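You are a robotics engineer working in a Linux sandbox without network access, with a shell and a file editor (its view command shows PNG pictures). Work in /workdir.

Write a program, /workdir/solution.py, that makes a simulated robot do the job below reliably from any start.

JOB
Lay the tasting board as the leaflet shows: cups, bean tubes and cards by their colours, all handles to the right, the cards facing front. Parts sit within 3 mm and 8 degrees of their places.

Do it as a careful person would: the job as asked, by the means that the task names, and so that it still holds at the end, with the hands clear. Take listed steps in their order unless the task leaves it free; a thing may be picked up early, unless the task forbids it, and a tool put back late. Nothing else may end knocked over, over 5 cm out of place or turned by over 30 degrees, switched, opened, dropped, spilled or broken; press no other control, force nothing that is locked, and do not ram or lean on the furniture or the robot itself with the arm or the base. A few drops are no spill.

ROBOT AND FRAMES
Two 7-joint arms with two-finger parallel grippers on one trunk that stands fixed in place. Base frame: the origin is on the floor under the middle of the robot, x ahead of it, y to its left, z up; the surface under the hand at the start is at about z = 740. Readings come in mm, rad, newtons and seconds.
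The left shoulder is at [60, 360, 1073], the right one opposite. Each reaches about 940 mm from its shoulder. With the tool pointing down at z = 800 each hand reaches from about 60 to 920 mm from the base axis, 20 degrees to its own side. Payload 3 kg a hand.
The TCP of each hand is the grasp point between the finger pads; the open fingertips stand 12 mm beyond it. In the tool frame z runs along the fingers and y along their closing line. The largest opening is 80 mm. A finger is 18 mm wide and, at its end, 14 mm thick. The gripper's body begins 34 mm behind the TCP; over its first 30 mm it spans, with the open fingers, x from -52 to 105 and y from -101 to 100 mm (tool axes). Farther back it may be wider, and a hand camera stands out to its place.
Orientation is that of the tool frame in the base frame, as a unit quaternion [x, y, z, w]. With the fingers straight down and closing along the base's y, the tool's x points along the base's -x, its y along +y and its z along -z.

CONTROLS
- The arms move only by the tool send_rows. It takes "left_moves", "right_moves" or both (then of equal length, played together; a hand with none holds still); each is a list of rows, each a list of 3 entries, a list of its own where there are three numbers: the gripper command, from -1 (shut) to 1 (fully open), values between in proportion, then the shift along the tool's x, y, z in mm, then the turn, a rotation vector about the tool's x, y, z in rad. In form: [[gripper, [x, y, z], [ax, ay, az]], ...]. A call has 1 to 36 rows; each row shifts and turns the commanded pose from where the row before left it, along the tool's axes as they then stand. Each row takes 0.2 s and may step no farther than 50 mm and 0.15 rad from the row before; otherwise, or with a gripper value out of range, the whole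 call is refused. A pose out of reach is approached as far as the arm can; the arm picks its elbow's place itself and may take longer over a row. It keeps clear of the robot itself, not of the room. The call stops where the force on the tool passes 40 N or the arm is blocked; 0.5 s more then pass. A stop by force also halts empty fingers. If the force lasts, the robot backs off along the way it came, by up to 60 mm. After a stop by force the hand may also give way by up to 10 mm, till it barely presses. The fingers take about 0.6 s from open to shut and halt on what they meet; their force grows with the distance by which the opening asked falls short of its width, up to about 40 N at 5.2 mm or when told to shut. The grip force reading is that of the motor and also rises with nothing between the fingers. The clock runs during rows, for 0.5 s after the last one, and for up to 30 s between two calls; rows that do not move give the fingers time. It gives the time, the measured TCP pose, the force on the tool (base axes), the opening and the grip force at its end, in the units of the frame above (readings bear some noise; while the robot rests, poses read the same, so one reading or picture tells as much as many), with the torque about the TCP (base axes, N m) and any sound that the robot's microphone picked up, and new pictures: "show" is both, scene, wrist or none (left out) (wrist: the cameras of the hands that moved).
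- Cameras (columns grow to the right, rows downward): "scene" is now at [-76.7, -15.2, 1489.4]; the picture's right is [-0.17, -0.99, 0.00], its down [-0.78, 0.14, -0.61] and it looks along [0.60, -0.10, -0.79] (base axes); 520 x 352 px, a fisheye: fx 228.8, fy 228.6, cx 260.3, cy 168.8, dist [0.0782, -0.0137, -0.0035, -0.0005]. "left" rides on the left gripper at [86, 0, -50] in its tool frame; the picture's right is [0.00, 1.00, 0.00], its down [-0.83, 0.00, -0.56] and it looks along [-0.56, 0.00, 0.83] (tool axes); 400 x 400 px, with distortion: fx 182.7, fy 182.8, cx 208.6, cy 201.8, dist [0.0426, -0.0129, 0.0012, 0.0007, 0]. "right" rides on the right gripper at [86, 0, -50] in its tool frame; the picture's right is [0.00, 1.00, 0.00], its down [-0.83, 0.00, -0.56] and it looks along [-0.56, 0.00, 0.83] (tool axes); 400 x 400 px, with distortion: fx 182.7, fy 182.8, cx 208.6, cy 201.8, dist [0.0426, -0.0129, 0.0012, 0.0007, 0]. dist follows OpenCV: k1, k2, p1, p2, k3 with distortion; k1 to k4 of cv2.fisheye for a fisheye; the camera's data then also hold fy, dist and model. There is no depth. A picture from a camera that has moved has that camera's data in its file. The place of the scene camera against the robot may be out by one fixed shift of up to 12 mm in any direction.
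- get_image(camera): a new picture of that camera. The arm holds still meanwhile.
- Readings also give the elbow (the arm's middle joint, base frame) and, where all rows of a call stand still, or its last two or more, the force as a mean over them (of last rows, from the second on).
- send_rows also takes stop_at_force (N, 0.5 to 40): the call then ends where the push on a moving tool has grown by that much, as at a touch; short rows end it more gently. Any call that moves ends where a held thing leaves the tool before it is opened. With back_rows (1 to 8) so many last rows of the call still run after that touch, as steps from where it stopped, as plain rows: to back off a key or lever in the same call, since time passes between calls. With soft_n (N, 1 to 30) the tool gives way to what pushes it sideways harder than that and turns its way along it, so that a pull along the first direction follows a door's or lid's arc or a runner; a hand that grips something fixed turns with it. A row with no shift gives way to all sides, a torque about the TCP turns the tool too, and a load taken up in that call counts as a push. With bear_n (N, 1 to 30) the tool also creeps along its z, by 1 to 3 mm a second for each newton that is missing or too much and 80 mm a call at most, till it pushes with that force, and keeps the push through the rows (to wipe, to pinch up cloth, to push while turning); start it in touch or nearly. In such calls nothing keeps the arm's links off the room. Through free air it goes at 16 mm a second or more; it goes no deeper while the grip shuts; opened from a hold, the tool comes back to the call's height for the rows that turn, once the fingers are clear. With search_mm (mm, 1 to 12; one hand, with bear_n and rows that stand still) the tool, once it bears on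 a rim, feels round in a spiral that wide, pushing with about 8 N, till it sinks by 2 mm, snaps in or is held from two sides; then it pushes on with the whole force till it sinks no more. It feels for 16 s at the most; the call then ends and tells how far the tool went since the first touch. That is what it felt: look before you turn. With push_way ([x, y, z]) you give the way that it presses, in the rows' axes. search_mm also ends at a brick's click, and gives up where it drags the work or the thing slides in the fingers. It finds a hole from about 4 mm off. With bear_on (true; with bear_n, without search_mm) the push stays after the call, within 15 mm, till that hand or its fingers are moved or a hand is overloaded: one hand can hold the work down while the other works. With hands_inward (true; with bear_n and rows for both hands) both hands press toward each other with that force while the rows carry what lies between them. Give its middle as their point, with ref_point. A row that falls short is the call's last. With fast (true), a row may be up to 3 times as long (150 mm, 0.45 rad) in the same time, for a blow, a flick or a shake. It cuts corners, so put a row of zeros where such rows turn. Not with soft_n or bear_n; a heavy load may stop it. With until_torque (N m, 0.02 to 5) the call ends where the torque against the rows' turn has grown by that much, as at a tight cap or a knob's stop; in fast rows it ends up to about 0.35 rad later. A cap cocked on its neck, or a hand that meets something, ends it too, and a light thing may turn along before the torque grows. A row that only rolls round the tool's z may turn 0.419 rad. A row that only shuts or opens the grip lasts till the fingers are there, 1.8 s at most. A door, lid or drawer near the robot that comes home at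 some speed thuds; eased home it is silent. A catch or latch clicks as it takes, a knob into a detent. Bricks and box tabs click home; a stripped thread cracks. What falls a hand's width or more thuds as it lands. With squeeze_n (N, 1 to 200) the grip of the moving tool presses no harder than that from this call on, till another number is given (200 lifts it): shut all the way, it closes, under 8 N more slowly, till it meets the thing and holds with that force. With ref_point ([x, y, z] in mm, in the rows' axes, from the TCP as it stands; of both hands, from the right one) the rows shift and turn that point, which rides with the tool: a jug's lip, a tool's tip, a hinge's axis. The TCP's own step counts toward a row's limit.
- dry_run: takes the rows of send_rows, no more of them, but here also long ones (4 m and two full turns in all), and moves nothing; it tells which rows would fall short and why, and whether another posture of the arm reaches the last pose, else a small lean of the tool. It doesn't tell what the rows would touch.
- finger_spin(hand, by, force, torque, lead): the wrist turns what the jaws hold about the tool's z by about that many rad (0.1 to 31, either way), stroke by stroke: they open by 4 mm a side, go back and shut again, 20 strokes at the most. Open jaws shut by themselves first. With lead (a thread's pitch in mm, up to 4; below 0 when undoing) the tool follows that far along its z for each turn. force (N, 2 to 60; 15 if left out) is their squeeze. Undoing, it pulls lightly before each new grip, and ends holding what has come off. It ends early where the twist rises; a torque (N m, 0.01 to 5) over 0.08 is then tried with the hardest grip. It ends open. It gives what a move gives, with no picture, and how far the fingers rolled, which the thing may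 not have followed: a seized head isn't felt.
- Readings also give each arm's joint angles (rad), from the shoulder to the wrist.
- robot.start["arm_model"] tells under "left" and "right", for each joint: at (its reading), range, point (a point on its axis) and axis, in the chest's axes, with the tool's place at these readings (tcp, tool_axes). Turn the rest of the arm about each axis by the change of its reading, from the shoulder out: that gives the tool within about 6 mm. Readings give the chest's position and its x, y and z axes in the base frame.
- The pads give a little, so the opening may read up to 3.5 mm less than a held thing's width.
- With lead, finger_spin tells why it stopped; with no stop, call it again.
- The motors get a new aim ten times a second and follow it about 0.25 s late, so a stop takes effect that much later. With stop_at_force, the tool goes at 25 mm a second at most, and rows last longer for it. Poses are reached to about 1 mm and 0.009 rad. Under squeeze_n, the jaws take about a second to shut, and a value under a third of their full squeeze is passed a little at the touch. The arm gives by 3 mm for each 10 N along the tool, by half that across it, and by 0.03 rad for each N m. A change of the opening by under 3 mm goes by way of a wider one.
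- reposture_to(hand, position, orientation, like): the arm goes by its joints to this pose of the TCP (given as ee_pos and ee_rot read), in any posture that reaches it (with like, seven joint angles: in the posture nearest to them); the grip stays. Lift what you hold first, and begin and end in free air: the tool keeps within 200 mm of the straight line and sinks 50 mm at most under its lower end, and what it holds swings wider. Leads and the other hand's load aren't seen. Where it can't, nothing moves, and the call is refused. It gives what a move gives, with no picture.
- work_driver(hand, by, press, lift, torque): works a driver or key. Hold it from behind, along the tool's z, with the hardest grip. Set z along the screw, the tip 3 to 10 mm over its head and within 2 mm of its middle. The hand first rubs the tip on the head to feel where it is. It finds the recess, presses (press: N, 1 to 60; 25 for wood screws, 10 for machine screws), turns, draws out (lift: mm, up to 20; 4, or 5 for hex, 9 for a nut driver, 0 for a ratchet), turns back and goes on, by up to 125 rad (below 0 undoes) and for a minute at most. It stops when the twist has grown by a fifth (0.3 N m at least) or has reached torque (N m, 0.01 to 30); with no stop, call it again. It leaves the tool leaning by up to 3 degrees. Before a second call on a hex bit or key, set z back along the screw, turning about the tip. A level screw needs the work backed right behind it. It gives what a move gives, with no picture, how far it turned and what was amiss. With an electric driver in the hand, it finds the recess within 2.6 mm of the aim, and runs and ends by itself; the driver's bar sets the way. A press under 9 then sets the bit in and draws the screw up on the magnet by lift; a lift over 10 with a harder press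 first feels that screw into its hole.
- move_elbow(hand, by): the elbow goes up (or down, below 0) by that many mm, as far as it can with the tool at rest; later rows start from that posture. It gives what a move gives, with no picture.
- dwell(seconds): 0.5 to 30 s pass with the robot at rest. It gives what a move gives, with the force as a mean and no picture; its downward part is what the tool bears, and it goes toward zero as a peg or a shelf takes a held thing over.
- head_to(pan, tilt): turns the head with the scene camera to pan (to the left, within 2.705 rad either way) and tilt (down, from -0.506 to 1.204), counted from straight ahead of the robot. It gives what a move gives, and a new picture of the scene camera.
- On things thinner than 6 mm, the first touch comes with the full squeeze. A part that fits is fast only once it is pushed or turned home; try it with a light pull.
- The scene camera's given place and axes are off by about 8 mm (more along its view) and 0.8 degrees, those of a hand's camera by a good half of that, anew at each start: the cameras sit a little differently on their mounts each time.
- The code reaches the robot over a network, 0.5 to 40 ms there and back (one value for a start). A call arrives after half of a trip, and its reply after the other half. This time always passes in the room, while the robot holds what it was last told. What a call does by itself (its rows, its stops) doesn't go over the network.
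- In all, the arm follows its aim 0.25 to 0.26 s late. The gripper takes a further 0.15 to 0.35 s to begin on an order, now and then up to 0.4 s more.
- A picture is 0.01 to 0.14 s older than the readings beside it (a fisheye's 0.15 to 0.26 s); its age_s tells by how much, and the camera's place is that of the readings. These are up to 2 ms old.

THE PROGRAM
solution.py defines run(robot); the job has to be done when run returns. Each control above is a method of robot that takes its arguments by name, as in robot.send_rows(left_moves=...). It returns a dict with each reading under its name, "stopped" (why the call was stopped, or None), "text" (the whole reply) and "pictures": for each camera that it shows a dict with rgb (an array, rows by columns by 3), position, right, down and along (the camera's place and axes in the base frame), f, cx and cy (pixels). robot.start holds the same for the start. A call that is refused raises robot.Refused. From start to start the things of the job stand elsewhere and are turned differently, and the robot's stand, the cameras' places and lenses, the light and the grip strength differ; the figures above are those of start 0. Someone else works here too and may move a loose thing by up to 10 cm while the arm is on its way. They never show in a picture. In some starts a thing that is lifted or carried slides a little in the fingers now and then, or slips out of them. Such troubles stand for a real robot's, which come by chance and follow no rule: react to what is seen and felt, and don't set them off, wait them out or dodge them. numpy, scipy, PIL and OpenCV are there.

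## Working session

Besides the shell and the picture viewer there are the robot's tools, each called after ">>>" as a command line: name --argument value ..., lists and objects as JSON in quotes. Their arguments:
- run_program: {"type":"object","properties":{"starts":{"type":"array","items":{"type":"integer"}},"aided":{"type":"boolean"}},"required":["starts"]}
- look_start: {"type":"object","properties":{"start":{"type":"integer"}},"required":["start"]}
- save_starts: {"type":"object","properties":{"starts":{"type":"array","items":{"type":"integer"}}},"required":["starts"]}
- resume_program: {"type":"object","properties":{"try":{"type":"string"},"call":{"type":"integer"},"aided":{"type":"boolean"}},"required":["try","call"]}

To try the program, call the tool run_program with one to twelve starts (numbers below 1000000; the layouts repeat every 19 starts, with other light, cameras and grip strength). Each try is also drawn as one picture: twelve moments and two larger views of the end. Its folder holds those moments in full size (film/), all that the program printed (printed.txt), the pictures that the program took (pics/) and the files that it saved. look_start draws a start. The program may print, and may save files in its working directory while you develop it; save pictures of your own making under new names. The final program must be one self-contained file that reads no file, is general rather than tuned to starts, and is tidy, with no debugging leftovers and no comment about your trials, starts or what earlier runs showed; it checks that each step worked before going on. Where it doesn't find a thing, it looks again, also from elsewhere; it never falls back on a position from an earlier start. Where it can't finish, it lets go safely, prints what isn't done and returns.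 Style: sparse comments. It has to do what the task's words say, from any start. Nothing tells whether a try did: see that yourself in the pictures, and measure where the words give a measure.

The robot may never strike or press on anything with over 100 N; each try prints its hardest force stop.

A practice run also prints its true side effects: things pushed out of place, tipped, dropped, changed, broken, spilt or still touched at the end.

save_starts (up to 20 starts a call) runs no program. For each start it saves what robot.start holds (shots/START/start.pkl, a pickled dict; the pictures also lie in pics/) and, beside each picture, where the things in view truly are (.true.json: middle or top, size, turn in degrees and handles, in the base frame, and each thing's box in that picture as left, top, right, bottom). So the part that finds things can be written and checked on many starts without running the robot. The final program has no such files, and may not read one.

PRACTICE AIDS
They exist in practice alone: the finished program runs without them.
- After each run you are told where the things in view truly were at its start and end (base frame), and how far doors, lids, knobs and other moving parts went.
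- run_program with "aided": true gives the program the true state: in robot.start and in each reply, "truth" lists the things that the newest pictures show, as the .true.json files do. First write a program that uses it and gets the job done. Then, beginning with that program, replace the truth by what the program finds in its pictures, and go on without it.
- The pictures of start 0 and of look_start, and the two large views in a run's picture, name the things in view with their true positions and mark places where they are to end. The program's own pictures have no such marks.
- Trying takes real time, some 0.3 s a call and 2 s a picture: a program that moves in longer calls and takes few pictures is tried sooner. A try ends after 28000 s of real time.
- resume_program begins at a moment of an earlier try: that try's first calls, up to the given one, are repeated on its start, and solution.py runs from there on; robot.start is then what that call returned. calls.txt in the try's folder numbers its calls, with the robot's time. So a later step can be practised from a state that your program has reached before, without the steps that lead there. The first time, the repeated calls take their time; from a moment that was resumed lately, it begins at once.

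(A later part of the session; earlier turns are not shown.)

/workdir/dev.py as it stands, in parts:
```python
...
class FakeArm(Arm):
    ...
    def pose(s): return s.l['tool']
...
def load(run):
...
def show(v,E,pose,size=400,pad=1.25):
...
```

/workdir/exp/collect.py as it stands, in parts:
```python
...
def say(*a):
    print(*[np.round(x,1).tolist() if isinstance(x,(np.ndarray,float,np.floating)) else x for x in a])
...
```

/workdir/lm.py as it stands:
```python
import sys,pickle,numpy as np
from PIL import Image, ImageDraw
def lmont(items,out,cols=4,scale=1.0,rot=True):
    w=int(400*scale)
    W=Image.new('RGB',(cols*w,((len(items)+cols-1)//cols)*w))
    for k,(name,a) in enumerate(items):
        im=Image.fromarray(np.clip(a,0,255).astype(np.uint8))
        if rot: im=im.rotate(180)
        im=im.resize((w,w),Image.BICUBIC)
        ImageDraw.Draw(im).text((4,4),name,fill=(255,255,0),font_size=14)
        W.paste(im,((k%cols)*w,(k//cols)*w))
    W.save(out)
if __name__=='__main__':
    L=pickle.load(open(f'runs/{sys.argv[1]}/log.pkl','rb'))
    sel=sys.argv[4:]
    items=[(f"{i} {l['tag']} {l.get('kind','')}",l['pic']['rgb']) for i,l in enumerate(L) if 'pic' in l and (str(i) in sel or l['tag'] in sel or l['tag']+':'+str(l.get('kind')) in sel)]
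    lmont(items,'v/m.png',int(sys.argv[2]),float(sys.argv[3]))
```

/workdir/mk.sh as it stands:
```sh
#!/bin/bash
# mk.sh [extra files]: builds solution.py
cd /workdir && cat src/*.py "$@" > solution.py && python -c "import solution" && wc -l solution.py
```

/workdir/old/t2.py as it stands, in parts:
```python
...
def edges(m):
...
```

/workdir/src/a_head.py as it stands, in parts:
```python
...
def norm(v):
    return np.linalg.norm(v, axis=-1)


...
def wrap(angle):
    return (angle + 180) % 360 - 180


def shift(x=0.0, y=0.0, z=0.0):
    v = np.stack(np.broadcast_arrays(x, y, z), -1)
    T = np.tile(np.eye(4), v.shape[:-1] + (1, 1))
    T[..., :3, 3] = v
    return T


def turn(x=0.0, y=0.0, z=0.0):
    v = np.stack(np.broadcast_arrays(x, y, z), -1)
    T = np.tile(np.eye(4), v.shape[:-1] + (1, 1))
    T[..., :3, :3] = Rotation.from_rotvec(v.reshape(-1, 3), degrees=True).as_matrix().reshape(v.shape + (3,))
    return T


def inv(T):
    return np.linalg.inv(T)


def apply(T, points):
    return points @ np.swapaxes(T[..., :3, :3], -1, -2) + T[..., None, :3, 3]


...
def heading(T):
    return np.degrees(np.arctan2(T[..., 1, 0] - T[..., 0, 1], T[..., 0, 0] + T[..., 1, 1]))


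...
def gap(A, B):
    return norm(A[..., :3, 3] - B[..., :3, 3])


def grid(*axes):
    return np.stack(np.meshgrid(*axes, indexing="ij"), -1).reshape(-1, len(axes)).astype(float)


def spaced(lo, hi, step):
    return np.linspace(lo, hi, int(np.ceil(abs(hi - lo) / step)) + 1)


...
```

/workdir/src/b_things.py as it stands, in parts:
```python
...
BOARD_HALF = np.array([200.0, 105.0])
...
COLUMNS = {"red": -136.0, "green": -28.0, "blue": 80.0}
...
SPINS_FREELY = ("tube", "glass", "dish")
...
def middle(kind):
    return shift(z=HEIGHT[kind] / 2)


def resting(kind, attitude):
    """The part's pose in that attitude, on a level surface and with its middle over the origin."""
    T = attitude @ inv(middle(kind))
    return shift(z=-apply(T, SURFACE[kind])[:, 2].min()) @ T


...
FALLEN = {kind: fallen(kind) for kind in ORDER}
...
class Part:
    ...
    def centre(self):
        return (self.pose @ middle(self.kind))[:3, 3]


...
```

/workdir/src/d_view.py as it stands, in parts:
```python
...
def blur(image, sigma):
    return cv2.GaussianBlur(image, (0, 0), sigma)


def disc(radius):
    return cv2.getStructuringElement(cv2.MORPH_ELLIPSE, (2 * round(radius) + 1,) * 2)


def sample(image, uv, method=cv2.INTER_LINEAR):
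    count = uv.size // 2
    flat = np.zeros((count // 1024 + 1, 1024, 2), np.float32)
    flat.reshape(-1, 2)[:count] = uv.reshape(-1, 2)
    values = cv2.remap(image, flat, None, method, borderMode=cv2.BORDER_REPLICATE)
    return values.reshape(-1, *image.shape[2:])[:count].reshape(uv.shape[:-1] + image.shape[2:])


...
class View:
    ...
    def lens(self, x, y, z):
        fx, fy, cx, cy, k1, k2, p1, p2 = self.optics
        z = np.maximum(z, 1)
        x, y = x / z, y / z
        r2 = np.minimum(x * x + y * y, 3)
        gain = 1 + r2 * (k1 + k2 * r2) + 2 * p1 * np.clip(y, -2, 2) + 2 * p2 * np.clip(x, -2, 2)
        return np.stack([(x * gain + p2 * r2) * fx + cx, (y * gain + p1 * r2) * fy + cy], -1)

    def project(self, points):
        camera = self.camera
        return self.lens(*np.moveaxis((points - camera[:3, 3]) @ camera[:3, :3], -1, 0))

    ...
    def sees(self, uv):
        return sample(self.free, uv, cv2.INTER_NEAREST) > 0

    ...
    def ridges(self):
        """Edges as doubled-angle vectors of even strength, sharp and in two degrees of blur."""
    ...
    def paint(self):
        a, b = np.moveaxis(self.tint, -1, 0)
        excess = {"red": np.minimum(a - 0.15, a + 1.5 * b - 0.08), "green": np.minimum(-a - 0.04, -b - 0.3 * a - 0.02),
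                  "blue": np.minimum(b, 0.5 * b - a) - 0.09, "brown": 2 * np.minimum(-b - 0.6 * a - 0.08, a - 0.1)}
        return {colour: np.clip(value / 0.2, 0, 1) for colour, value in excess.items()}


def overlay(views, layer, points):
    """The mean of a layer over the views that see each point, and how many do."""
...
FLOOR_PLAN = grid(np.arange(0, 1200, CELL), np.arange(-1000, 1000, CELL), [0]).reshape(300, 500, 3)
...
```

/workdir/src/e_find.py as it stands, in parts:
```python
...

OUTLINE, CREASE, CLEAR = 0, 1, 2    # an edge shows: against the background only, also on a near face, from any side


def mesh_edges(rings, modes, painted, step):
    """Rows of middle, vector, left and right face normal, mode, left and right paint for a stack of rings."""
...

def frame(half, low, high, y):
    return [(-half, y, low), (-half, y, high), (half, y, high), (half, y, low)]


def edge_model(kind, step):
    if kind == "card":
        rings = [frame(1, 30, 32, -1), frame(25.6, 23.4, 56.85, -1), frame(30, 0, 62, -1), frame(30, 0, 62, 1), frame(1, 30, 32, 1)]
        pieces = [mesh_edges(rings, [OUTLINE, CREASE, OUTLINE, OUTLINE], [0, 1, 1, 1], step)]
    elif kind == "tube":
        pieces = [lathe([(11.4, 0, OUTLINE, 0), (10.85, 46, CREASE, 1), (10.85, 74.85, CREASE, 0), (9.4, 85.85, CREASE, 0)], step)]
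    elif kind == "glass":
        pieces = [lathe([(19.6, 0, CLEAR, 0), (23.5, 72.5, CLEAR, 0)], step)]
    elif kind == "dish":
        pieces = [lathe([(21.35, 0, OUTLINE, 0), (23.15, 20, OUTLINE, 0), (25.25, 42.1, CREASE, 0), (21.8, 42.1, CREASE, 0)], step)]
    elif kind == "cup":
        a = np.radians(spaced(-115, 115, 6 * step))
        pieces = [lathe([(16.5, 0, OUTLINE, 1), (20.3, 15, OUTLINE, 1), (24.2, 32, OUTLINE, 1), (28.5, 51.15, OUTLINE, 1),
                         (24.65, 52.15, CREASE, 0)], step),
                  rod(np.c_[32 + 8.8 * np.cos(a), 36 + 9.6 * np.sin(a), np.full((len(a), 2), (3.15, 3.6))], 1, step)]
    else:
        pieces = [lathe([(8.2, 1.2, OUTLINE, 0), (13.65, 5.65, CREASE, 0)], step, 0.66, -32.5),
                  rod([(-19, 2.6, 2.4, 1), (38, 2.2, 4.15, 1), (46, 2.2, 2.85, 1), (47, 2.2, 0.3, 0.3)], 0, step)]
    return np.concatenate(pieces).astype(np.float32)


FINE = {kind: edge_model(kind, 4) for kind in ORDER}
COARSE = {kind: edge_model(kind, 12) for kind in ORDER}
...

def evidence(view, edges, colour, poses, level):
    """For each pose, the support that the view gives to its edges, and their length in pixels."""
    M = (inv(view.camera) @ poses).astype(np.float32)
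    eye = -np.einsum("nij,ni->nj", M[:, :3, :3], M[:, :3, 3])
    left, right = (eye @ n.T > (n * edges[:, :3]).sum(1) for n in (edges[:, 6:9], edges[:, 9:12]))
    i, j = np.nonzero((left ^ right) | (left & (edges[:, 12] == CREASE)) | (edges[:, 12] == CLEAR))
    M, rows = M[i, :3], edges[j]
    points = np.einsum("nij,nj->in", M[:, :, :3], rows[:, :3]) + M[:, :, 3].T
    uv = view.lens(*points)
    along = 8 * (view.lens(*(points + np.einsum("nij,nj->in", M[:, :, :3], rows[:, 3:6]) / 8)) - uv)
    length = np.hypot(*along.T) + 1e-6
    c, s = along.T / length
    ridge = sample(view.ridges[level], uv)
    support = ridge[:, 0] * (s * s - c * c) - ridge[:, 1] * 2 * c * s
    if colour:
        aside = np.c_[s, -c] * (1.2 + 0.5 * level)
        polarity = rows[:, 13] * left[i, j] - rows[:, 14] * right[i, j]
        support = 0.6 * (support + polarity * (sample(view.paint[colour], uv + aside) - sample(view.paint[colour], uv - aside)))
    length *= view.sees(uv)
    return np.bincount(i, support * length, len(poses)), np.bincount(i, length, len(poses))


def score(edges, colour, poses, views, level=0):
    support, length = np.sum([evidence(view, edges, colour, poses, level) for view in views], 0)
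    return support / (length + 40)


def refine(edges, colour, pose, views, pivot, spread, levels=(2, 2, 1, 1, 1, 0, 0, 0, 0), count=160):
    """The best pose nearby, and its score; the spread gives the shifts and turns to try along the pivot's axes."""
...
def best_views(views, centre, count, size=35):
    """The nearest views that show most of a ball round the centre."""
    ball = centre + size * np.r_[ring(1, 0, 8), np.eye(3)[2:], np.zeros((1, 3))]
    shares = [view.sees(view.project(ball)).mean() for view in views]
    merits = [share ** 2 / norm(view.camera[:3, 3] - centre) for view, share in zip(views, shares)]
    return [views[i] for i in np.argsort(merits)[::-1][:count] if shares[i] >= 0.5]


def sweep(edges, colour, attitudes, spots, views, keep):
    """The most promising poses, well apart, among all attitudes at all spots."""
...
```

```bash
cd /workdir && cat > t_f.py <<'EOF'
from dev import *
def marks(view, kind, colour):
    colour = colour or {"dish": "brown"}.get(kind)
    if colour: return np.minimum(8 * blur(view.paint[colour], 8), 1)
    return np.minimum(8 * blur(norm(view.ridges[0]), 4), 1)
def attitudes(kind, down):
    step = 20 if down else {"card": 15, "cup": 30, "spoon": 10}.get(kind, 360)
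    return np.concatenate([turn(z=np.arange(0, 360, step)) @ T for T in (FALLEN[kind] if down else [resting(kind, np.eye(4))])])
def cands(kind,colour,views,board,found,down,keep):
    table=board[2,3]-24; c=board[:3,3]
    A=attitudes(kind,down); zc=(A[0]@middle(kind))[2,3]
    P=grid(spaced(c[0]-260,c[0]+340,4),spaced(c[1]-720,c[1]+720,4),[table+4+zc+(12 if kind=='spoon' else 0)])
    t=time.time()
    m,n=overlay(views,lambda v:marks(v,kind,colour),P)
    ok=(n>=2)&(m>GATE)
    for p in found: ok&=norm(P[:,:2]-p.centre()[:2])>{'card':10,'tube':15,'spoon':10}.get(p.kind,30)
    P=P[ok]; over=(np.abs(apply(inv(board),P)[:,:2])<BOARD_HALF).all(1)
    spots=np.concatenate([np.c_[P[~over,:2],np.full((~over).sum(),table+g)] for g in ((16,) if kind=='spoon' else (0,8))]+[np.c_[P[over,:2],np.full(over.sum(),table+24)]])
    t1=time.time(); out=[]
    hide=14 if kind in('card','tube') and not down else -9
    C,F=(E[E[:,2]>hide] for E in(COARSE[kind],FINE[kind]))
    Ts=sweep(C,colour,A,spots,views,keep); t2=time.time()
    for T in Ts:
        piv=T@middle(kind); vs=best_views(views,piv[:3,3],6)
        out.append(refine(F,colour,T,vs,shift(*piv[:3,3]),(3,3,2,0,0,0 if kind in SPINS_FREELY and not down else 8),(2,1,1,1,0,0,0),100))
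    out.sort(key=lambda r:-r[1])
    return out,(len(spots),t1-t,t2-t1,time.time()-t2)
GATE=.6
if __name__=='__main__':
  for run in sys.argv[1:]:
    L,arms,board,views,parts=load(run); found=[]; print(run)
    for kind,colour,n,down in [(k,c,1,0) for k in('cup','card','tube') for c in COLUMNS]+[('dish',None,1,0),('glass',None,3,0),('spoon',None,3,0),('glass',None,0,1)]:
        out,tm=cands(kind,colour,views,board,found,down,6+4*max(n,down)); txt=[]; seen=[]
        for T,s in out:
            p=Part(kind,colour,T); tr=min([q for q in parts if q.kind==kind and q.colour==colour],key=lambda q:norm(q.centre()-p.centre()),default=None)
            d=norm(tr.centre()-p.centre()) if tr else 99; dy=0 if kind in SPINS_FREELY else wrap(heading(T)-heading(tr.pose))
            good=d<5 and abs(dy)<10
            if any(norm(o.centre()-p.centre())<30 and (g or not good) and (abs(wrap(heading(o.pose)-heading(T)))<30 or kind in SPINS_FREELY) for o,g in seen): continue
            if good and not any(norm(o.centre()-p.centre())<30 for o in found): found.append(p)
            seen.append((p,good)); txt.append(f"{s*100:.0f}"+(f"*({d:.0f},{dy:.0f})" if good else 'n' if d<30 else ''))
        print('  ',kind,colour or '','down'*down,' '.join(txt[:n+3]),'| %d %.0f %.0f %.0f'%tm,flush=True)
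EOF
(python t_f.py 013_start6 > o1.txt 2>&1 &) ; OMP_NUM_THREADS=1 python t_f.py 013_start12 > o2.txt 2>&1; sleep 15; cat o1.txt o2.txt
```

```text
013_start6
   cup red  55n 54n 54n 53n | 3148 0 3 1
   cup green  58*(2,-0) 54n 52n 49n | 8126 0 3 1
   cup blue  56*(2,0) 53n 53n 53n | 1455 0 0 1
   card red  69*(1,0) 46n 25 19 | 3114 0 1 0
   card green  77*(1,0) 74n 28 24 | 7642 0 2 0
   card blue  36*(2,-1) 33n 24 21 | 1147 0 0 0
   tube red  45*(1,0) 10 9 8 | 2938 0 0 0
   tube green  50*(1,0) 16 13 11 | 7155 0 0 0
   tube blue  45*(1,0) 10 9 6 | 1124 0 0 0
   dish   20*(2,0) 5 4 3 | 1029 0 0 1
   glass   39*(2,0) 22*(2,0) 15 14 14 12 | 88665 0 1 1
   spoon   36 34 32 30 27 22 | 48226 0 18 1
   glass  down 25 24 15 | 90323 0 31 0
013_start12
   cup red  57n 55n 55n 54n | 2287 0 1 1
   cup green  65*(1,0) 61n 61n 60n | 8560 0 3 1
   cup blue  64*(2,-0) 59n 57n 56n | 1394 0 1 1
   card red  73*(1,-0) 55n 19 18 | 2345 0 1 0
   card green  78*(1,-0) 78n 35 24 | 8053 0 2 0
   card blue  58*(1,-0) 49n 15 15 | 1069 0 0 1
   tube red  48*(1,0) 18 10 9 | 2144 0 0 0
   tube green  49*(1,0) 10 8 8 | 7574 0 0 0
   tube blue  49*(1,0) 10 7 7 | 1010 0 0 0
   dish   22 13 5 5 | 990 0 0 1
   glass   41*(1,0) 34*(1,0) 21 14 14 13 | 89765 0 1 1
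   spoon   33 30 25 21 18 16 | 48586 0 15 1
   glass  down 42*(1,0) 23 15 | 91273 0 30 0
```

```bash
cd /workdir && cat > t_g.py <<'EOF'
from t_f import *
L,arms,board,views,parts=load('013_start6'); items=[]
found=[p for p in parts if p.kind not in('spoon',) and p.tilt<20]
for p in [p for p in parts if p.kind=='spoon']:
    vs=best_views(views,p.centre(),6); T,s=refine(FINE['spoon'],None,p.pose,vs,p.pose,(2,2,2,0,0,3))
    say('spoon',s*100,[100*score(FINE['spoon'],None,T[None],[v])[0] for v in vs][0],[round(100*score(COARSE['spoon'],None,T[None],vs[:k],2)[0]) for k in (2,5)],(T-p.pose)[:3,3])
    items+=[('spoon',show(v,FINE['spoon'][::6],T)) for v in vs[:2]]
out,_=cands('spoon',None,views,board,found,0,12)
for T,s in out[:6]: items+=[('false %.2f'%s,show(best_views(views,T[:3,3],1)[0],FINE['spoon'][::2],T,pad=1.8))]
p=[p for p in parts if p.tilt>20][0]; vs=best_views(views,p.centre(),6)
T,s=max((refine(FINE['glass'],None,shift(*p.centre()[:2],740)@turn(z=y)@FALLEN['glass'][0],vs,shift(*p.centre()),(3,3,2,0,0,8)) for y in range(0,360,20)),key=lambda r:r[1])
say('lying',s*100,[round(100*score(COARSE['glass'],None,T[None],vs[:k],2)[0]) for k in (2,5)],T[:3,2]*100)
items+=[('lying',show(v,FINE['glass'][::2],T,pad=1.8)) for v in vs[:4]]
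p=[p for p in parts if p.kind=='dish'][0]; vs=best_views(views,p.centre(),6); T,s=refine(FINE['dish'],None,p.pose,vs,p.pose,(2,2,2,0,0,0))
items+=[('dish',show(v,FINE['dish'][::2],T,pad=1.5)) for v in vs[:2]]
lmont(items,'v/m.png',6,0.62)
EOF
python t_g.py
```

```text
spoon 39.2 40.1 [28, 25] [-0.6, -1.6, 0.4]
spoon 40.3 41.1 [27, 25] [-0.9, -0.9, 0.1]
spoon 39.9 37.1 [22, 25] [-1.0, -1.0, 0.5]
lying 40.2 [37, 34] [1.7, -99.9, 5.1]
```

View /workdir/v/m.png

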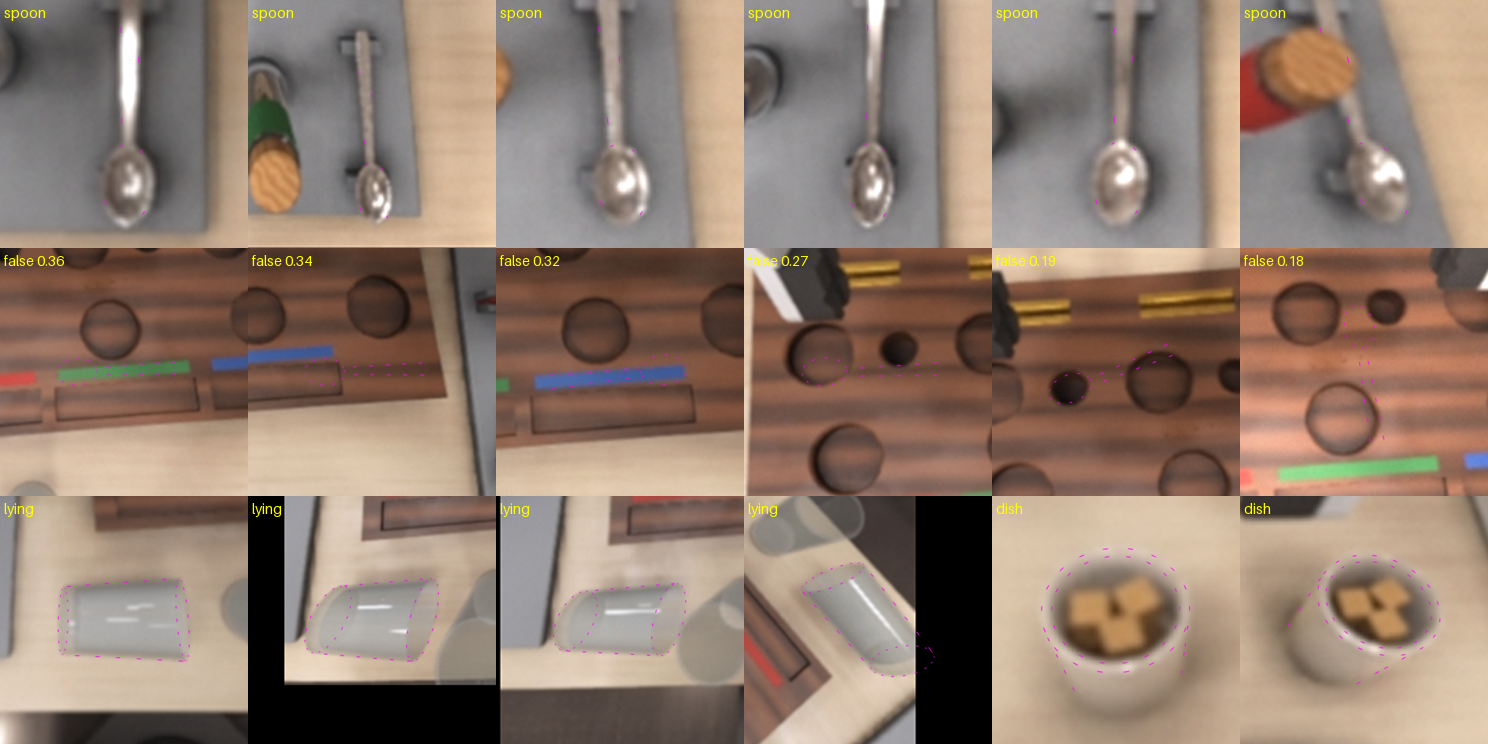

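```bash
cd /workdir && cat > t_g.py <<'EOF'
from t_f import *
items=[]
for run in ['009_start0','011_start13']:
    L,arms,board,views,parts=load(run)
    print([t for l in L for t in (l.get('truth') or []) if 'sugar' in t['name']][0])
    p=[p for p in parts if p.kind=='dish'][0]
    vs=[l['view'] for l in L if l.get('kind')=='dish' and l['tag'] in('hover','at')]; vb=best_views(views,p.centre(),5)
    T,s=refine(FINE['dish'],None,p.pose,vs+vb,p.pose,(2,2,3,0,0,0)); say(s*100,T[:3,3],p.pose[:3,3],board[2,3])
    items+=[('dish',show(v,FINE['dish'][::2],T,pad=1.4)) for v in vs+vb[:1]]
    ls=[l for l in L if l.get('kind')=='spoon' and l['tag']=='after']
    for l in ls[:3]:
        v=l['view']; c=min(COLUMNS,key=lambda c:gap(board@shift(COLUMNS[c]+30,-87),l['tool'])); T0=board@shift(COLUMNS[c],-87,-2.5)
        T,s=refine(FINE['spoon'],None,T0,[v],T0,(2,2,0,0,0,3)); items+=[('spoon %.2f'%s,show(v,FINE['spoon'][::4],T,pad=1.4))]
        t=sample(v.tint,v.project(apply(T,grid(spaced(-40,40,4),[0],[3])))); w=sample(v.tint,v.project(apply(T,grid(spaced(-40,40,4),[-14,8,-8],[0]))))
        say(np.percentile(t,[10,50,90],axis=0).T*100,np.percentile(w,[10,50,90],axis=0).T*100)
lmont(items,'v/m.png',6,0.62)
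EOF
python t_g.py
```

```text
{'name': 'sugar cube pot', 'centre': [813.0, 343.0, 761.0], 'size': [50.0, 50.0, 42.0], 'yaw': 62.0, 'tilt': 0, 'foot_top_z': [740.0, 782.0]}
34.1 [813.1, 343.4, 740.6] [813.0, 343.0, 740.0] 764.1
[[0.4, 1.9, 5.0], [-2.1, 2.6, 4.0]] [[17.2, 22.1, 27.1], [-11.2, -6.4, -2.9]]
[[1.8, 3.1, 5.4], [-3.1, -0.3, 2.1]] [[11.6, 20.0, 25.6], [-9.9, -6.2, -2.6]]
{'name': 'sugar cube pot', 'centre': [320.0, 320.0, 761.0], 'size': [50.0, 50.0, 42.0], 'yaw': -142.0, 'tilt': 0, 'foot_top_z': [740.0, 782.0]}
27.4 [320.2, 321.7, 739.5] [320.0, 320.0, 740.0] 763.7
[[5.2, 6.7, 8.0], [-4.0, -1.7, -0.7]] [[20.0, 27.0, 32.5], [-16.0, -11.2, -6.1]]
[[2.7, 4.3, 5.3], [-2.3, 0.1, 2.1]] [[14.4, 21.8, 28.3], [-14.4, -7.4, -2.9]]
```

View /workdir/v/m.png

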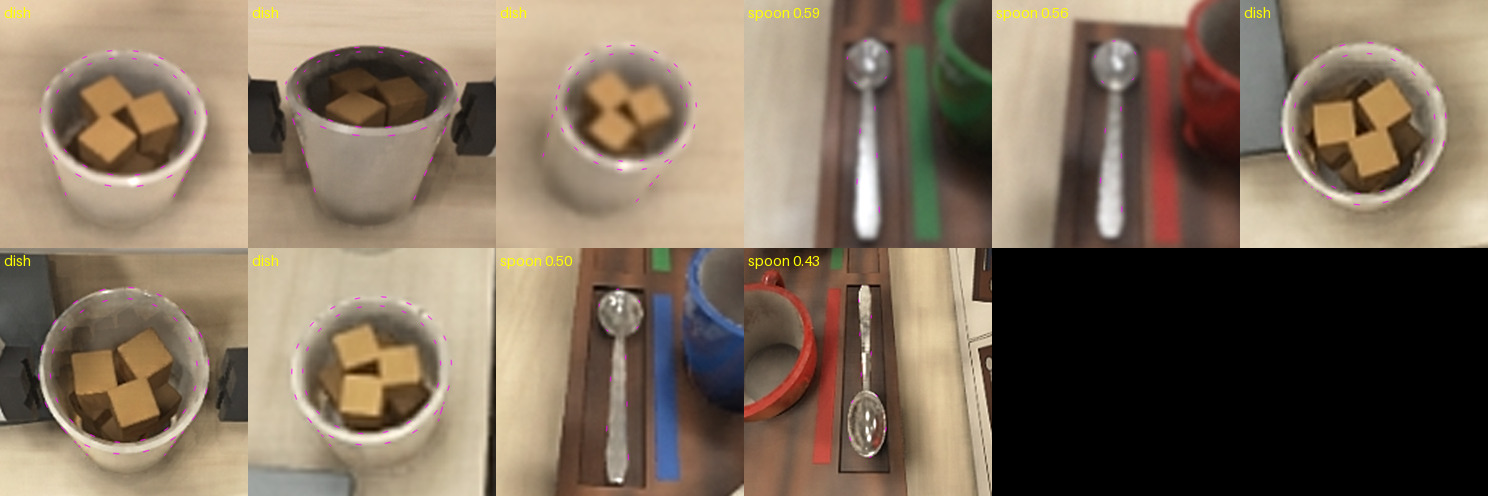

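```bash
cd /workdir && python - <<'EOF'
import re
s=open('src/d_view.py').read()
s=s.replace('''"blue": np.minimum(b, 0.5 * b - a) - 0.09, "brown": 2 * np.minimum(-b - 0.6 * a - 0.08, a - 0.1)}''','''"blue": np.minimum(b, 0.5 * b - a) - 0.09, "brown": 2 * np.minimum(-b - 0.6 * a - 0.08, a - 0.1),
                  "pale": 2.5 * (0.2 - np.maximum(np.abs(a), np.abs(b)))}''')
open('src/d_view.py','w').write(s)
s=open('src/e_find.py').read()
s=s.replace('''OUTLINE, CREASE, CLEAR = 0, 1, 2    # an edge shows: against the background only, also on a near face, from any side
''','''# An edge shows against the background only, also on a near face, or from any side. A patch tests the paint of a face.
OUTLINE, CREASE, CLEAR, PATCH = range(4)
''')
s=s.replace('''def frame(half''','''def patches(points, vector, normal, painted):
    return np.array([[*p, *vector, *normal, *normal, PATCH, painted, 0] for p in points])


def frame(half''')
s=s.replace('''        pieces = [mesh_edges(rings, [OUTLINE, CREASE, OUTLINE, OUTLINE], [0, 1, 1, 1], step)]
''','''        label = grid([-18, 0, 18], [0], [30, 40, 52])
        pieces = [mesh_edges(rings, [OUTLINE, CREASE, OUTLINE, OUTLINE], [0, 1, 1, 1], step),
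                  patches(label, (0, 0, 12), (0, -1, 0), 0), patches(label, (0, 0, 12), (0, 1, 0), 1)]
''')
s=s.replace('''(47, 2.2, 0.3, 0.3)], 0, step)]''','''(47, 2.2, 0.3, 0.3)], 0, step),
                  patches(grid([-38, -28, 0, 15, 28, 40], [0], [3]), (0, 14, 0), (0, 0, 1), 1)]''')
a=s.index('def evidence'); b=s.index('def score')
s=s[:a]+'''def evidence(view, edges, colour, poses, level):
    """For each pose, the support that the view gives to its edges, and their length in pixels."""
    M = (inv(view.camera) @ poses).astype(np.float32)
    eye = -np.einsum("nij,ni->nj", M[:, :3, :3], M[:, :3, 3])
    left, right = (eye @ n.T > (n * edges[:, :3]).sum(1) for n in (edges[:, 6:9], edges[:, 9:12]))
    i, j = np.nonzero((left ^ right) | (left & (edges[:, 12] != OUTLINE)) | (edges[:, 12] == CLEAR))
    M, rows = M[i, :3], edges[j]
    points = np.einsum("nij,nj->in", M[:, :, :3], rows[:, :3]) + M[:, :, 3].T
    uv = view.lens(*points)
    along = 8 * (view.lens(*(points + np.einsum("nij,nj->in", M[:, :, :3], rows[:, 3:6]) / 8)) - uv)
    length = np.hypot(*along.T) + 1e-6
    c, s = along.T / length
    ridge = sample(view.ridges[level], uv)
    support = ridge[:, 0] * (s * s - c * c) - ridge[:, 1] * 2 * c * s
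    is_patch = rows[:, 12] == PATCH
    if colour:
        aside = np.c_[s, -c] * (1.2 + 0.5 * level)
        one, other = (sample(view.paint[colour], at) for at in (uv + aside, uv - aside))
        if colour in COLUMNS:
            support = 0.6 * (support + (rows[:, 13] * left[i, j] - rows[:, 14] * right[i, j]) * (one - other))
        support = np.where(is_patch, -np.abs((one + other) / 2 - rows[:, 13]), support)
    length *= view.sees(uv)
    return np.bincount(i, support * length, len(poses)), np.bincount(i, length * ~is_patch, len(poses))


'''+s[b:]
open('src/e_find.py','w').write(s)
EOF
./mk.sh exp/collect.py && cat > t_f.py <<'EOF'
from dev import *
def marks(view, kind, colour):
    colour = {"dish": "brown",'spoon':None}.get(kind,colour)
    if colour: return np.minimum(8 * blur(view.paint[colour], 8), 1)
    return np.minimum(GAIN * blur(norm(view.ridges[1]), 3 if kind=='spoon' else 10), 1)
GAIN=4
def attitudes(kind, down):
    step = 20 if down else {"card": 15, "cup": 60, "spoon": 10}.get(kind, 360)
    return np.concatenate([turn(z=np.arange(0, 360, step)) @ T for T in (FALLEN[kind] if down else [resting(kind, np.eye(4))])])
def polish(kind,colour,T,views,F,down):
    c=(T@middle(kind))[:3,3]; vs=best_views(views,c,6); spin=0 if kind in SPINS_FREELY and not down else 6
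    T,s=refine(F,colour,T,vs,shift(*c),(3,3,2,0,0,spin),(2,1,1,1,0),100)
    c=(T@middle(kind))[:3,3]
    V=np.array([T,shift(*c)@turn(z=180)@shift(*-c)@T])
    if kind=='cup': V=(V[:,None]@turn(z=np.arange(0,360,5))).reshape(-1,4,4)
    T=V[score(F,colour,V,vs,1).argmax()]
    return refine(F,colour,T,vs,shift(*c),(1.2,1.2,1.2,0,0,spin/2),(1,0,0,0),100)
def cands(kind,colour,views,board,found,down,keep,true=()):
    table=board[2,3]-24; c=board[:3,3]
    A=attitudes(kind,down); zc=(A[0]@middle(kind))[2,3]
    P=grid(spaced(c[0]-260,c[0]+340,4),spaced(c[1]-720,c[1]+720,4),[table+4+zc+(12 if kind=='spoon' else 0)])
    t=time.time()
    m,n=overlay(views,lambda v:marks(v,kind,colour),P)
    mt=min([m[norm(P[:,:2]-p.centre()[:2]).argmin()] for p in true],default=9)
    ok=(n>=2)&(m>GATE)
    for p in found: ok&=norm(P[:,:2]-p.centre()[:2])>{'card':10,'tube':15,'spoon':10}.get(p.kind,30)
    P=P[ok]; over=(np.abs(apply(inv(board),P)[:,:2])<BOARD_HALF).all(1)
    spots=np.concatenate([np.c_[P[~over,:2],np.full((~over).sum(),table+g)] for g in ((16,) if kind=='spoon' else (0,8))]+[np.c_[P[over,:2],np.full(over.sum(),table+24)]])
    hide=14 if kind in('card','tube') and not down else -9
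    C,F=(E[E[:,2]>hide] for E in(COARSE[kind],FINE[kind]))
    if kind=='spoon': colour='pale'
    out=[polish(kind,colour,T,views,F,down) for T in sweep(C,colour,A,spots,views,keep)]
    out.sort(key=lambda r:-r[1])
    return out,(mt,len(spots),time.time()-t)
GATE=.5
if __name__=='__main__':
  for run in sys.argv[1:]:
    L,arms,board,views,parts=load(run); found=[]; print(run); lying=sum(p.tilt>20 for p in parts)
    for kind,colour,n,down in [(k,c,1,0) for k in('cup','card','tube') for c in COLUMNS]+[('dish',None,1,0),('glass',None,3,0),('spoon',None,3,0)]+[('glass',None,1,1)]*lying:
        true=[q for q in parts if q.kind==kind and q.colour==colour]
        out,tm=cands(kind,colour,views,board,found,down,4+4*max(n,2*down),true); txt=[]; seen=[]
        for T,s in out:
            p=Part(kind,colour,T); tr=min(true,key=lambda q:norm(q.centre()-p.centre()),default=None)
            d=norm(tr.centre()-p.centre()) if tr else 99; dy=0 if kind in SPINS_FREELY else wrap(heading(T)-heading(tr.pose))
            good=d<5 and abs(dy)<10
            if any(norm(o.centre()-p.centre())<30 for o in seen): continue
            if good: found.append(p)
            seen.append(p); txt.append(f"{s*100:.0f}"+('*'+(f"({d:.0f},{dy:.0f})" if d>2.5 or abs(dy)>2 else '') if good else f'n({d:.0f},{dy:.0f})' if d<30 else ''))
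        print('  ' if colour!='green' and colour!='blue' else ';',kind*(colour not in('green','blue')),'down'*down,' '.join(txt[:n+2-bool(colour)]),'[%.1f %d %.0fs]'%tm if not colour or tm[0]<.8 else '',flush=True,end='\n' if colour in(None,'blue') else '')
EOF
export OMP_NUM_THREADS=1; (python t_f.py 013_start6 013_start3 013_start8 > o1.txt 2>&1 &) ;  python t_f.py 013_start12 013_start15 013_start17 > o2.txt 2>&1; sleep 10; cat o1.txt o2.txt
```

```text
753 solution.py
013_start6
   cup  60* 10 ;   58* 11 ;   56* 6 
   card  63* 9 ;   75* 28 ;   27* 9 
   tube  45* 10 ;   50* 17 ;   45* 10 
   dish  21* 5 4 [0.8 1238 1s]
   glass  39* 23*(4,0) 15 14 12 [0.8 81055 2s]
   spoon  38* 32 22 19 16 [1.0 41607 17s]
   glass down 25 25 15 [0.8 82641 19s]
013_start3
   cup  60* 16 ;   65* 10 [0.8 9585 2s];   60* 9 
   card  42* 9 ;   77* 28 ;   45* 16 
   tube  50* 18 ;   52* 10 ;   47* 11 
   dish  25* 6 5 [0.8 1279 1s]
   glass  50* 39* 35* 16 14 [0.8 83883 2s]
   spoon  21 16 14 13 13 [0.9 42646 19s]
013_start8
   cup  65* 9 ;   67* 11 [0.8 9108 3s];   62* 7 
   card  48* 9 ;   71* 24 ;   34* 11 
   tube  47* 9 ;   51* 13 ;   47* 11 
   dish  27* 5 5 [0.9 1198 1s]
   glass  53* 47* 23* 15 14 [0.7 81927 3s]
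   spoon  29 23 21 19 17 [1.0 41286 20s]
013_start12
   cup  62* 13 [0.7 3003 2s];   66* 10 [0.8 9247 2s];   64* 7 [0.8 1625 1s]
   card  66* 12 ;   76* 35 ;   52* 13 
   tube  48* 18 ;   49* 11 ;   49* 9 
   dish  23 13 5 [9.0 1238 1s]
   glass  41* 34* 22 14 14 [0.8 83945 2s]
   spoon  18 17 16 16 11 [0.9 43038 18s]
   glass down 42* 22 16 [0.8 86031 20s]
013_start15
   cup  63* 8 ;   70* 14 [0.7 9541 2s];   60* 
   card  57* 10 ;   74* 26 ;   34* 9 
   tube  46* 11 ;   52* 14 ;   47* 10 
   dish  22* 6 5 [1.0 1130 1s]
   glass  38* 29* 28* 15 14 [0.8 81347 3s]
   spoon  32 30 29 20 15 [1.0 40549 18s]
013_start17
   cup  59* 8 ;   60* 11 [0.7 8993 2s];   65* 7 [0.8 1556 2s]
   card  80* 9 ;   74* 26 ;   51* 10 
   tube  48* 8 ;   50* 13 ;   50* 13 
   dish  23* 7 5 [0.8 1238 1s]
   glass  47* 40* 28* 13 13 [0.9 81495 3s]
   spoon  26 19 18 16 16 [1.0 41132 19s]
```

```bash
cd /workdir && sed -i 's/patches(label, (0, 0, 12), (0, -1, 0), 0), patches(label, (0, 0, 12), (0, 1, 0), 1)/patches(label, (0, 0, 12), (0, -1, -0.35), 0), patches(label, (0, 0, 12), (0, 1, -0.35), 1)/' src/e_find.py && ./mk.sh exp/collect.py && cat > t_g.py <<'EOF'
from t_f import *
L,arms,board,views,parts=load('013_start6'); items=[]
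found=[p for p in parts if p.kind not in('spoon',) and p.tilt<20]
for kind,col,down in(('spoon','pale',0),('glass',None,1)):
    out,_=cands(kind,None,views,board,found,down,12); seen=[]
    for T,s in out:
        if any(gap(T,o)<40 for o in seen) or len(seen)>3: continue
        seen.append(T); vs=best_views(views,T[:3,3],5)
        say(kind,T[:3,3],s*100,len(vs),100*score(COARSE[kind],col,T[None],vs,2)[0])
        items+=[('false %.2f'%s,show(vs[0],FINE[kind],T,pad=1.8))]
L,arms,board,views,parts=load('013_start3')
for p in [p for p in parts if p.kind=='spoon']:
    vs=best_views(views,p.centre(),6); T,s=refine(FINE['spoon'],'pale',p.pose,vs,p.pose,(2,2,2,0,0,3))
    say('spoon',s*100,100*score(FINE['spoon'],None,T[None],vs)[0],[round(100*score(COARSE['spoon'],c,T[None],vs[:5],k)[0]) for c in('pale',None) for k in (0,1,2)],sample(vs[0].tint,vs[0].project(apply(T,grid([-32,0,30],[0],[3]))))*100)
    items+=[('spoon',show(vs[0],FINE['spoon'][::5],T))]
p=[p for p in parts if str(p)=='blue card'][0]; vs=best_views(views,p.centre(),6); E=FINE['card'][FINE['card'][:,2]>14]
T,s=refine(E,'blue',p.pose,vs,p.pose,(2,2,2,0,0,3)); say([round(100*score(E,'blue',T[None],[v])[0]) for v in vs]); items+=[('card',show(vs[0],E,T))]
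lmont(items,'v/m.png',6,0.62)
EOF
python t_g.py
```

```text
753 solution.py
spoon [636.9, -454.9, 756.4] 38.3 5 24.1
spoon [431.0, 365.2, 753.2] 31.6 2 18.9
spoon [432.0, -401.0, 756.2] 19.3 3 15.4
spoon [981.6, -137.3, 758.5] 15.7 3 22.1
glass [854.9, 10.4, 769.2] 25.4 5 17.6
glass [956.1, -231.5, 756.3] 24.7 4 20.3
glass [781.7, -417.4, 757.3] 15.5 5 20.8
glass [892.2, 133.9, 767.7] 14.7 5 14.7
spoon 28.3 35.1 [33, 27, 21, 39, 33, 24] [[3.9000000953674316, -0.6000000238418579], [-1.2999999523162842, 8.399999618530273], [4.599999904632568, -1.100000023841858]]
spoon 24.9 32.3 [31, 25, 18, 37, 29, 19] [[3.0999999046325684, 1.2000000476837158], [2.799999952316284, 2.200000047683716], [5.099999904632568, -1.600000023841858]]
spoon 23.4 28.8 [30, 21, 16, 35, 23, 14] [[2.200000047683716, 4.199999809265137], [5.800000190734863, -1.600000023841858], [6.699999809265137, -3.0999999046325684]]
[36, 33, 73, 25, 61]
```

View /workdir/v/m.png

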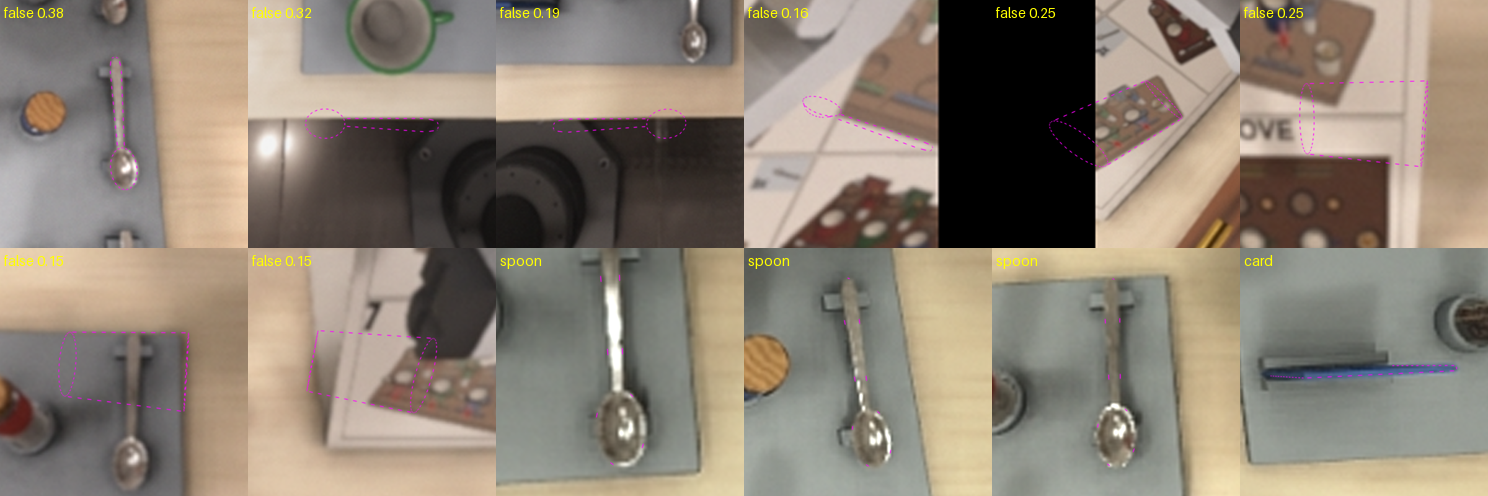

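```bash
cd /workdir && cat > t_g.py <<'EOF'
from dev import *
items=[]
def bare(v):
    lum=blur(v.rgb.mean(2),1.5); t=blur(v.tint,1.5)
    return ((norm(t-v.arm.tt)<0.06)&(lum>0.55*np.percentile(lum,85))).astype(np.float32)
for run in ['013_start6','013_start3','013_start12','013_start15']:
    L,arms,board,views,parts=load(run); table=board[2,3]-24
    P=apply(board,grid(spaced(-150,150,6),[-150,-135,135],[-24]))
    for a in arms.values():
        c=np.concatenate([sample(v.tint,uv)[v.sees(uv)] for v in views if v.arm is a for uv in [v.project(P)]]); a.tt=np.median(c,0); say(a.tt*100,end='') if 0 else print(np.round(a.tt,2),end=' ')
    G=FLOOR_PLAN+(0,0,table); t=time.time()
    m,n=overlay(views,bare,G); rgb=np.dstack([overlay(views,lambda v:v.rgb[...,k].copy(),G)[0] for k in range(3)])
    g,n=overlay(views,lambda v:blur(v.paint['green'],2),G)
    blob=cv2.morphologyEx(((g>.5)&(n>0)).astype(np.uint8),cv2.MORPH_OPEN,disc(9)); ij=np.nonzero(cv2.dilate(blob,disc(5)))
    V=G[ij][:,None]+np.outer(np.arange(0,160,8),[0,0,1]); gv,nv=overlay(views,lambda v:cv2.dilate(v.paint['green'],disc(2)),V)
    H=np.zeros(m.shape); H[ij]=(((gv>.85)&(nv>0))*np.arange(8,168,8)).max(1); print(H.max(),np.percentile(H[H>0],[50,90]),time.time()-t)
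    im=np.concatenate([rgb,np.dstack([m*255,np.maximum(m*255,H*1.5),np.where(n>0,m*255,120)])],0)[::-1,::-1]
    items.append(np.concatenate([im[40:270],im[340:570]],0))
cv2.imwrite('v/m.png',np.concatenate([np.concatenate(items[:2],1),np.concatenate(items[2:],1)],0)[...,::-1].clip(0,255).astype(np.uint8))
EOF
python t_g.py
```

```text
[ 0.06 -0.09] [ 0.06 -0.09] 160.0 [112. 160.] 0.9706127643585205
[ 0.07 -0.08] [ 0.09 -0.1 ] 160.0 [128. 160.] 1.0163581371307373
[ 0.08 -0.11] [ 0.07 -0.1 ] 160.0 [112. 160.] 0.9320592880249023
[ 0.09 -0.12] [ 0.09 -0.11] 160.0 [ 96. 160.] 0.9362647533416748
```

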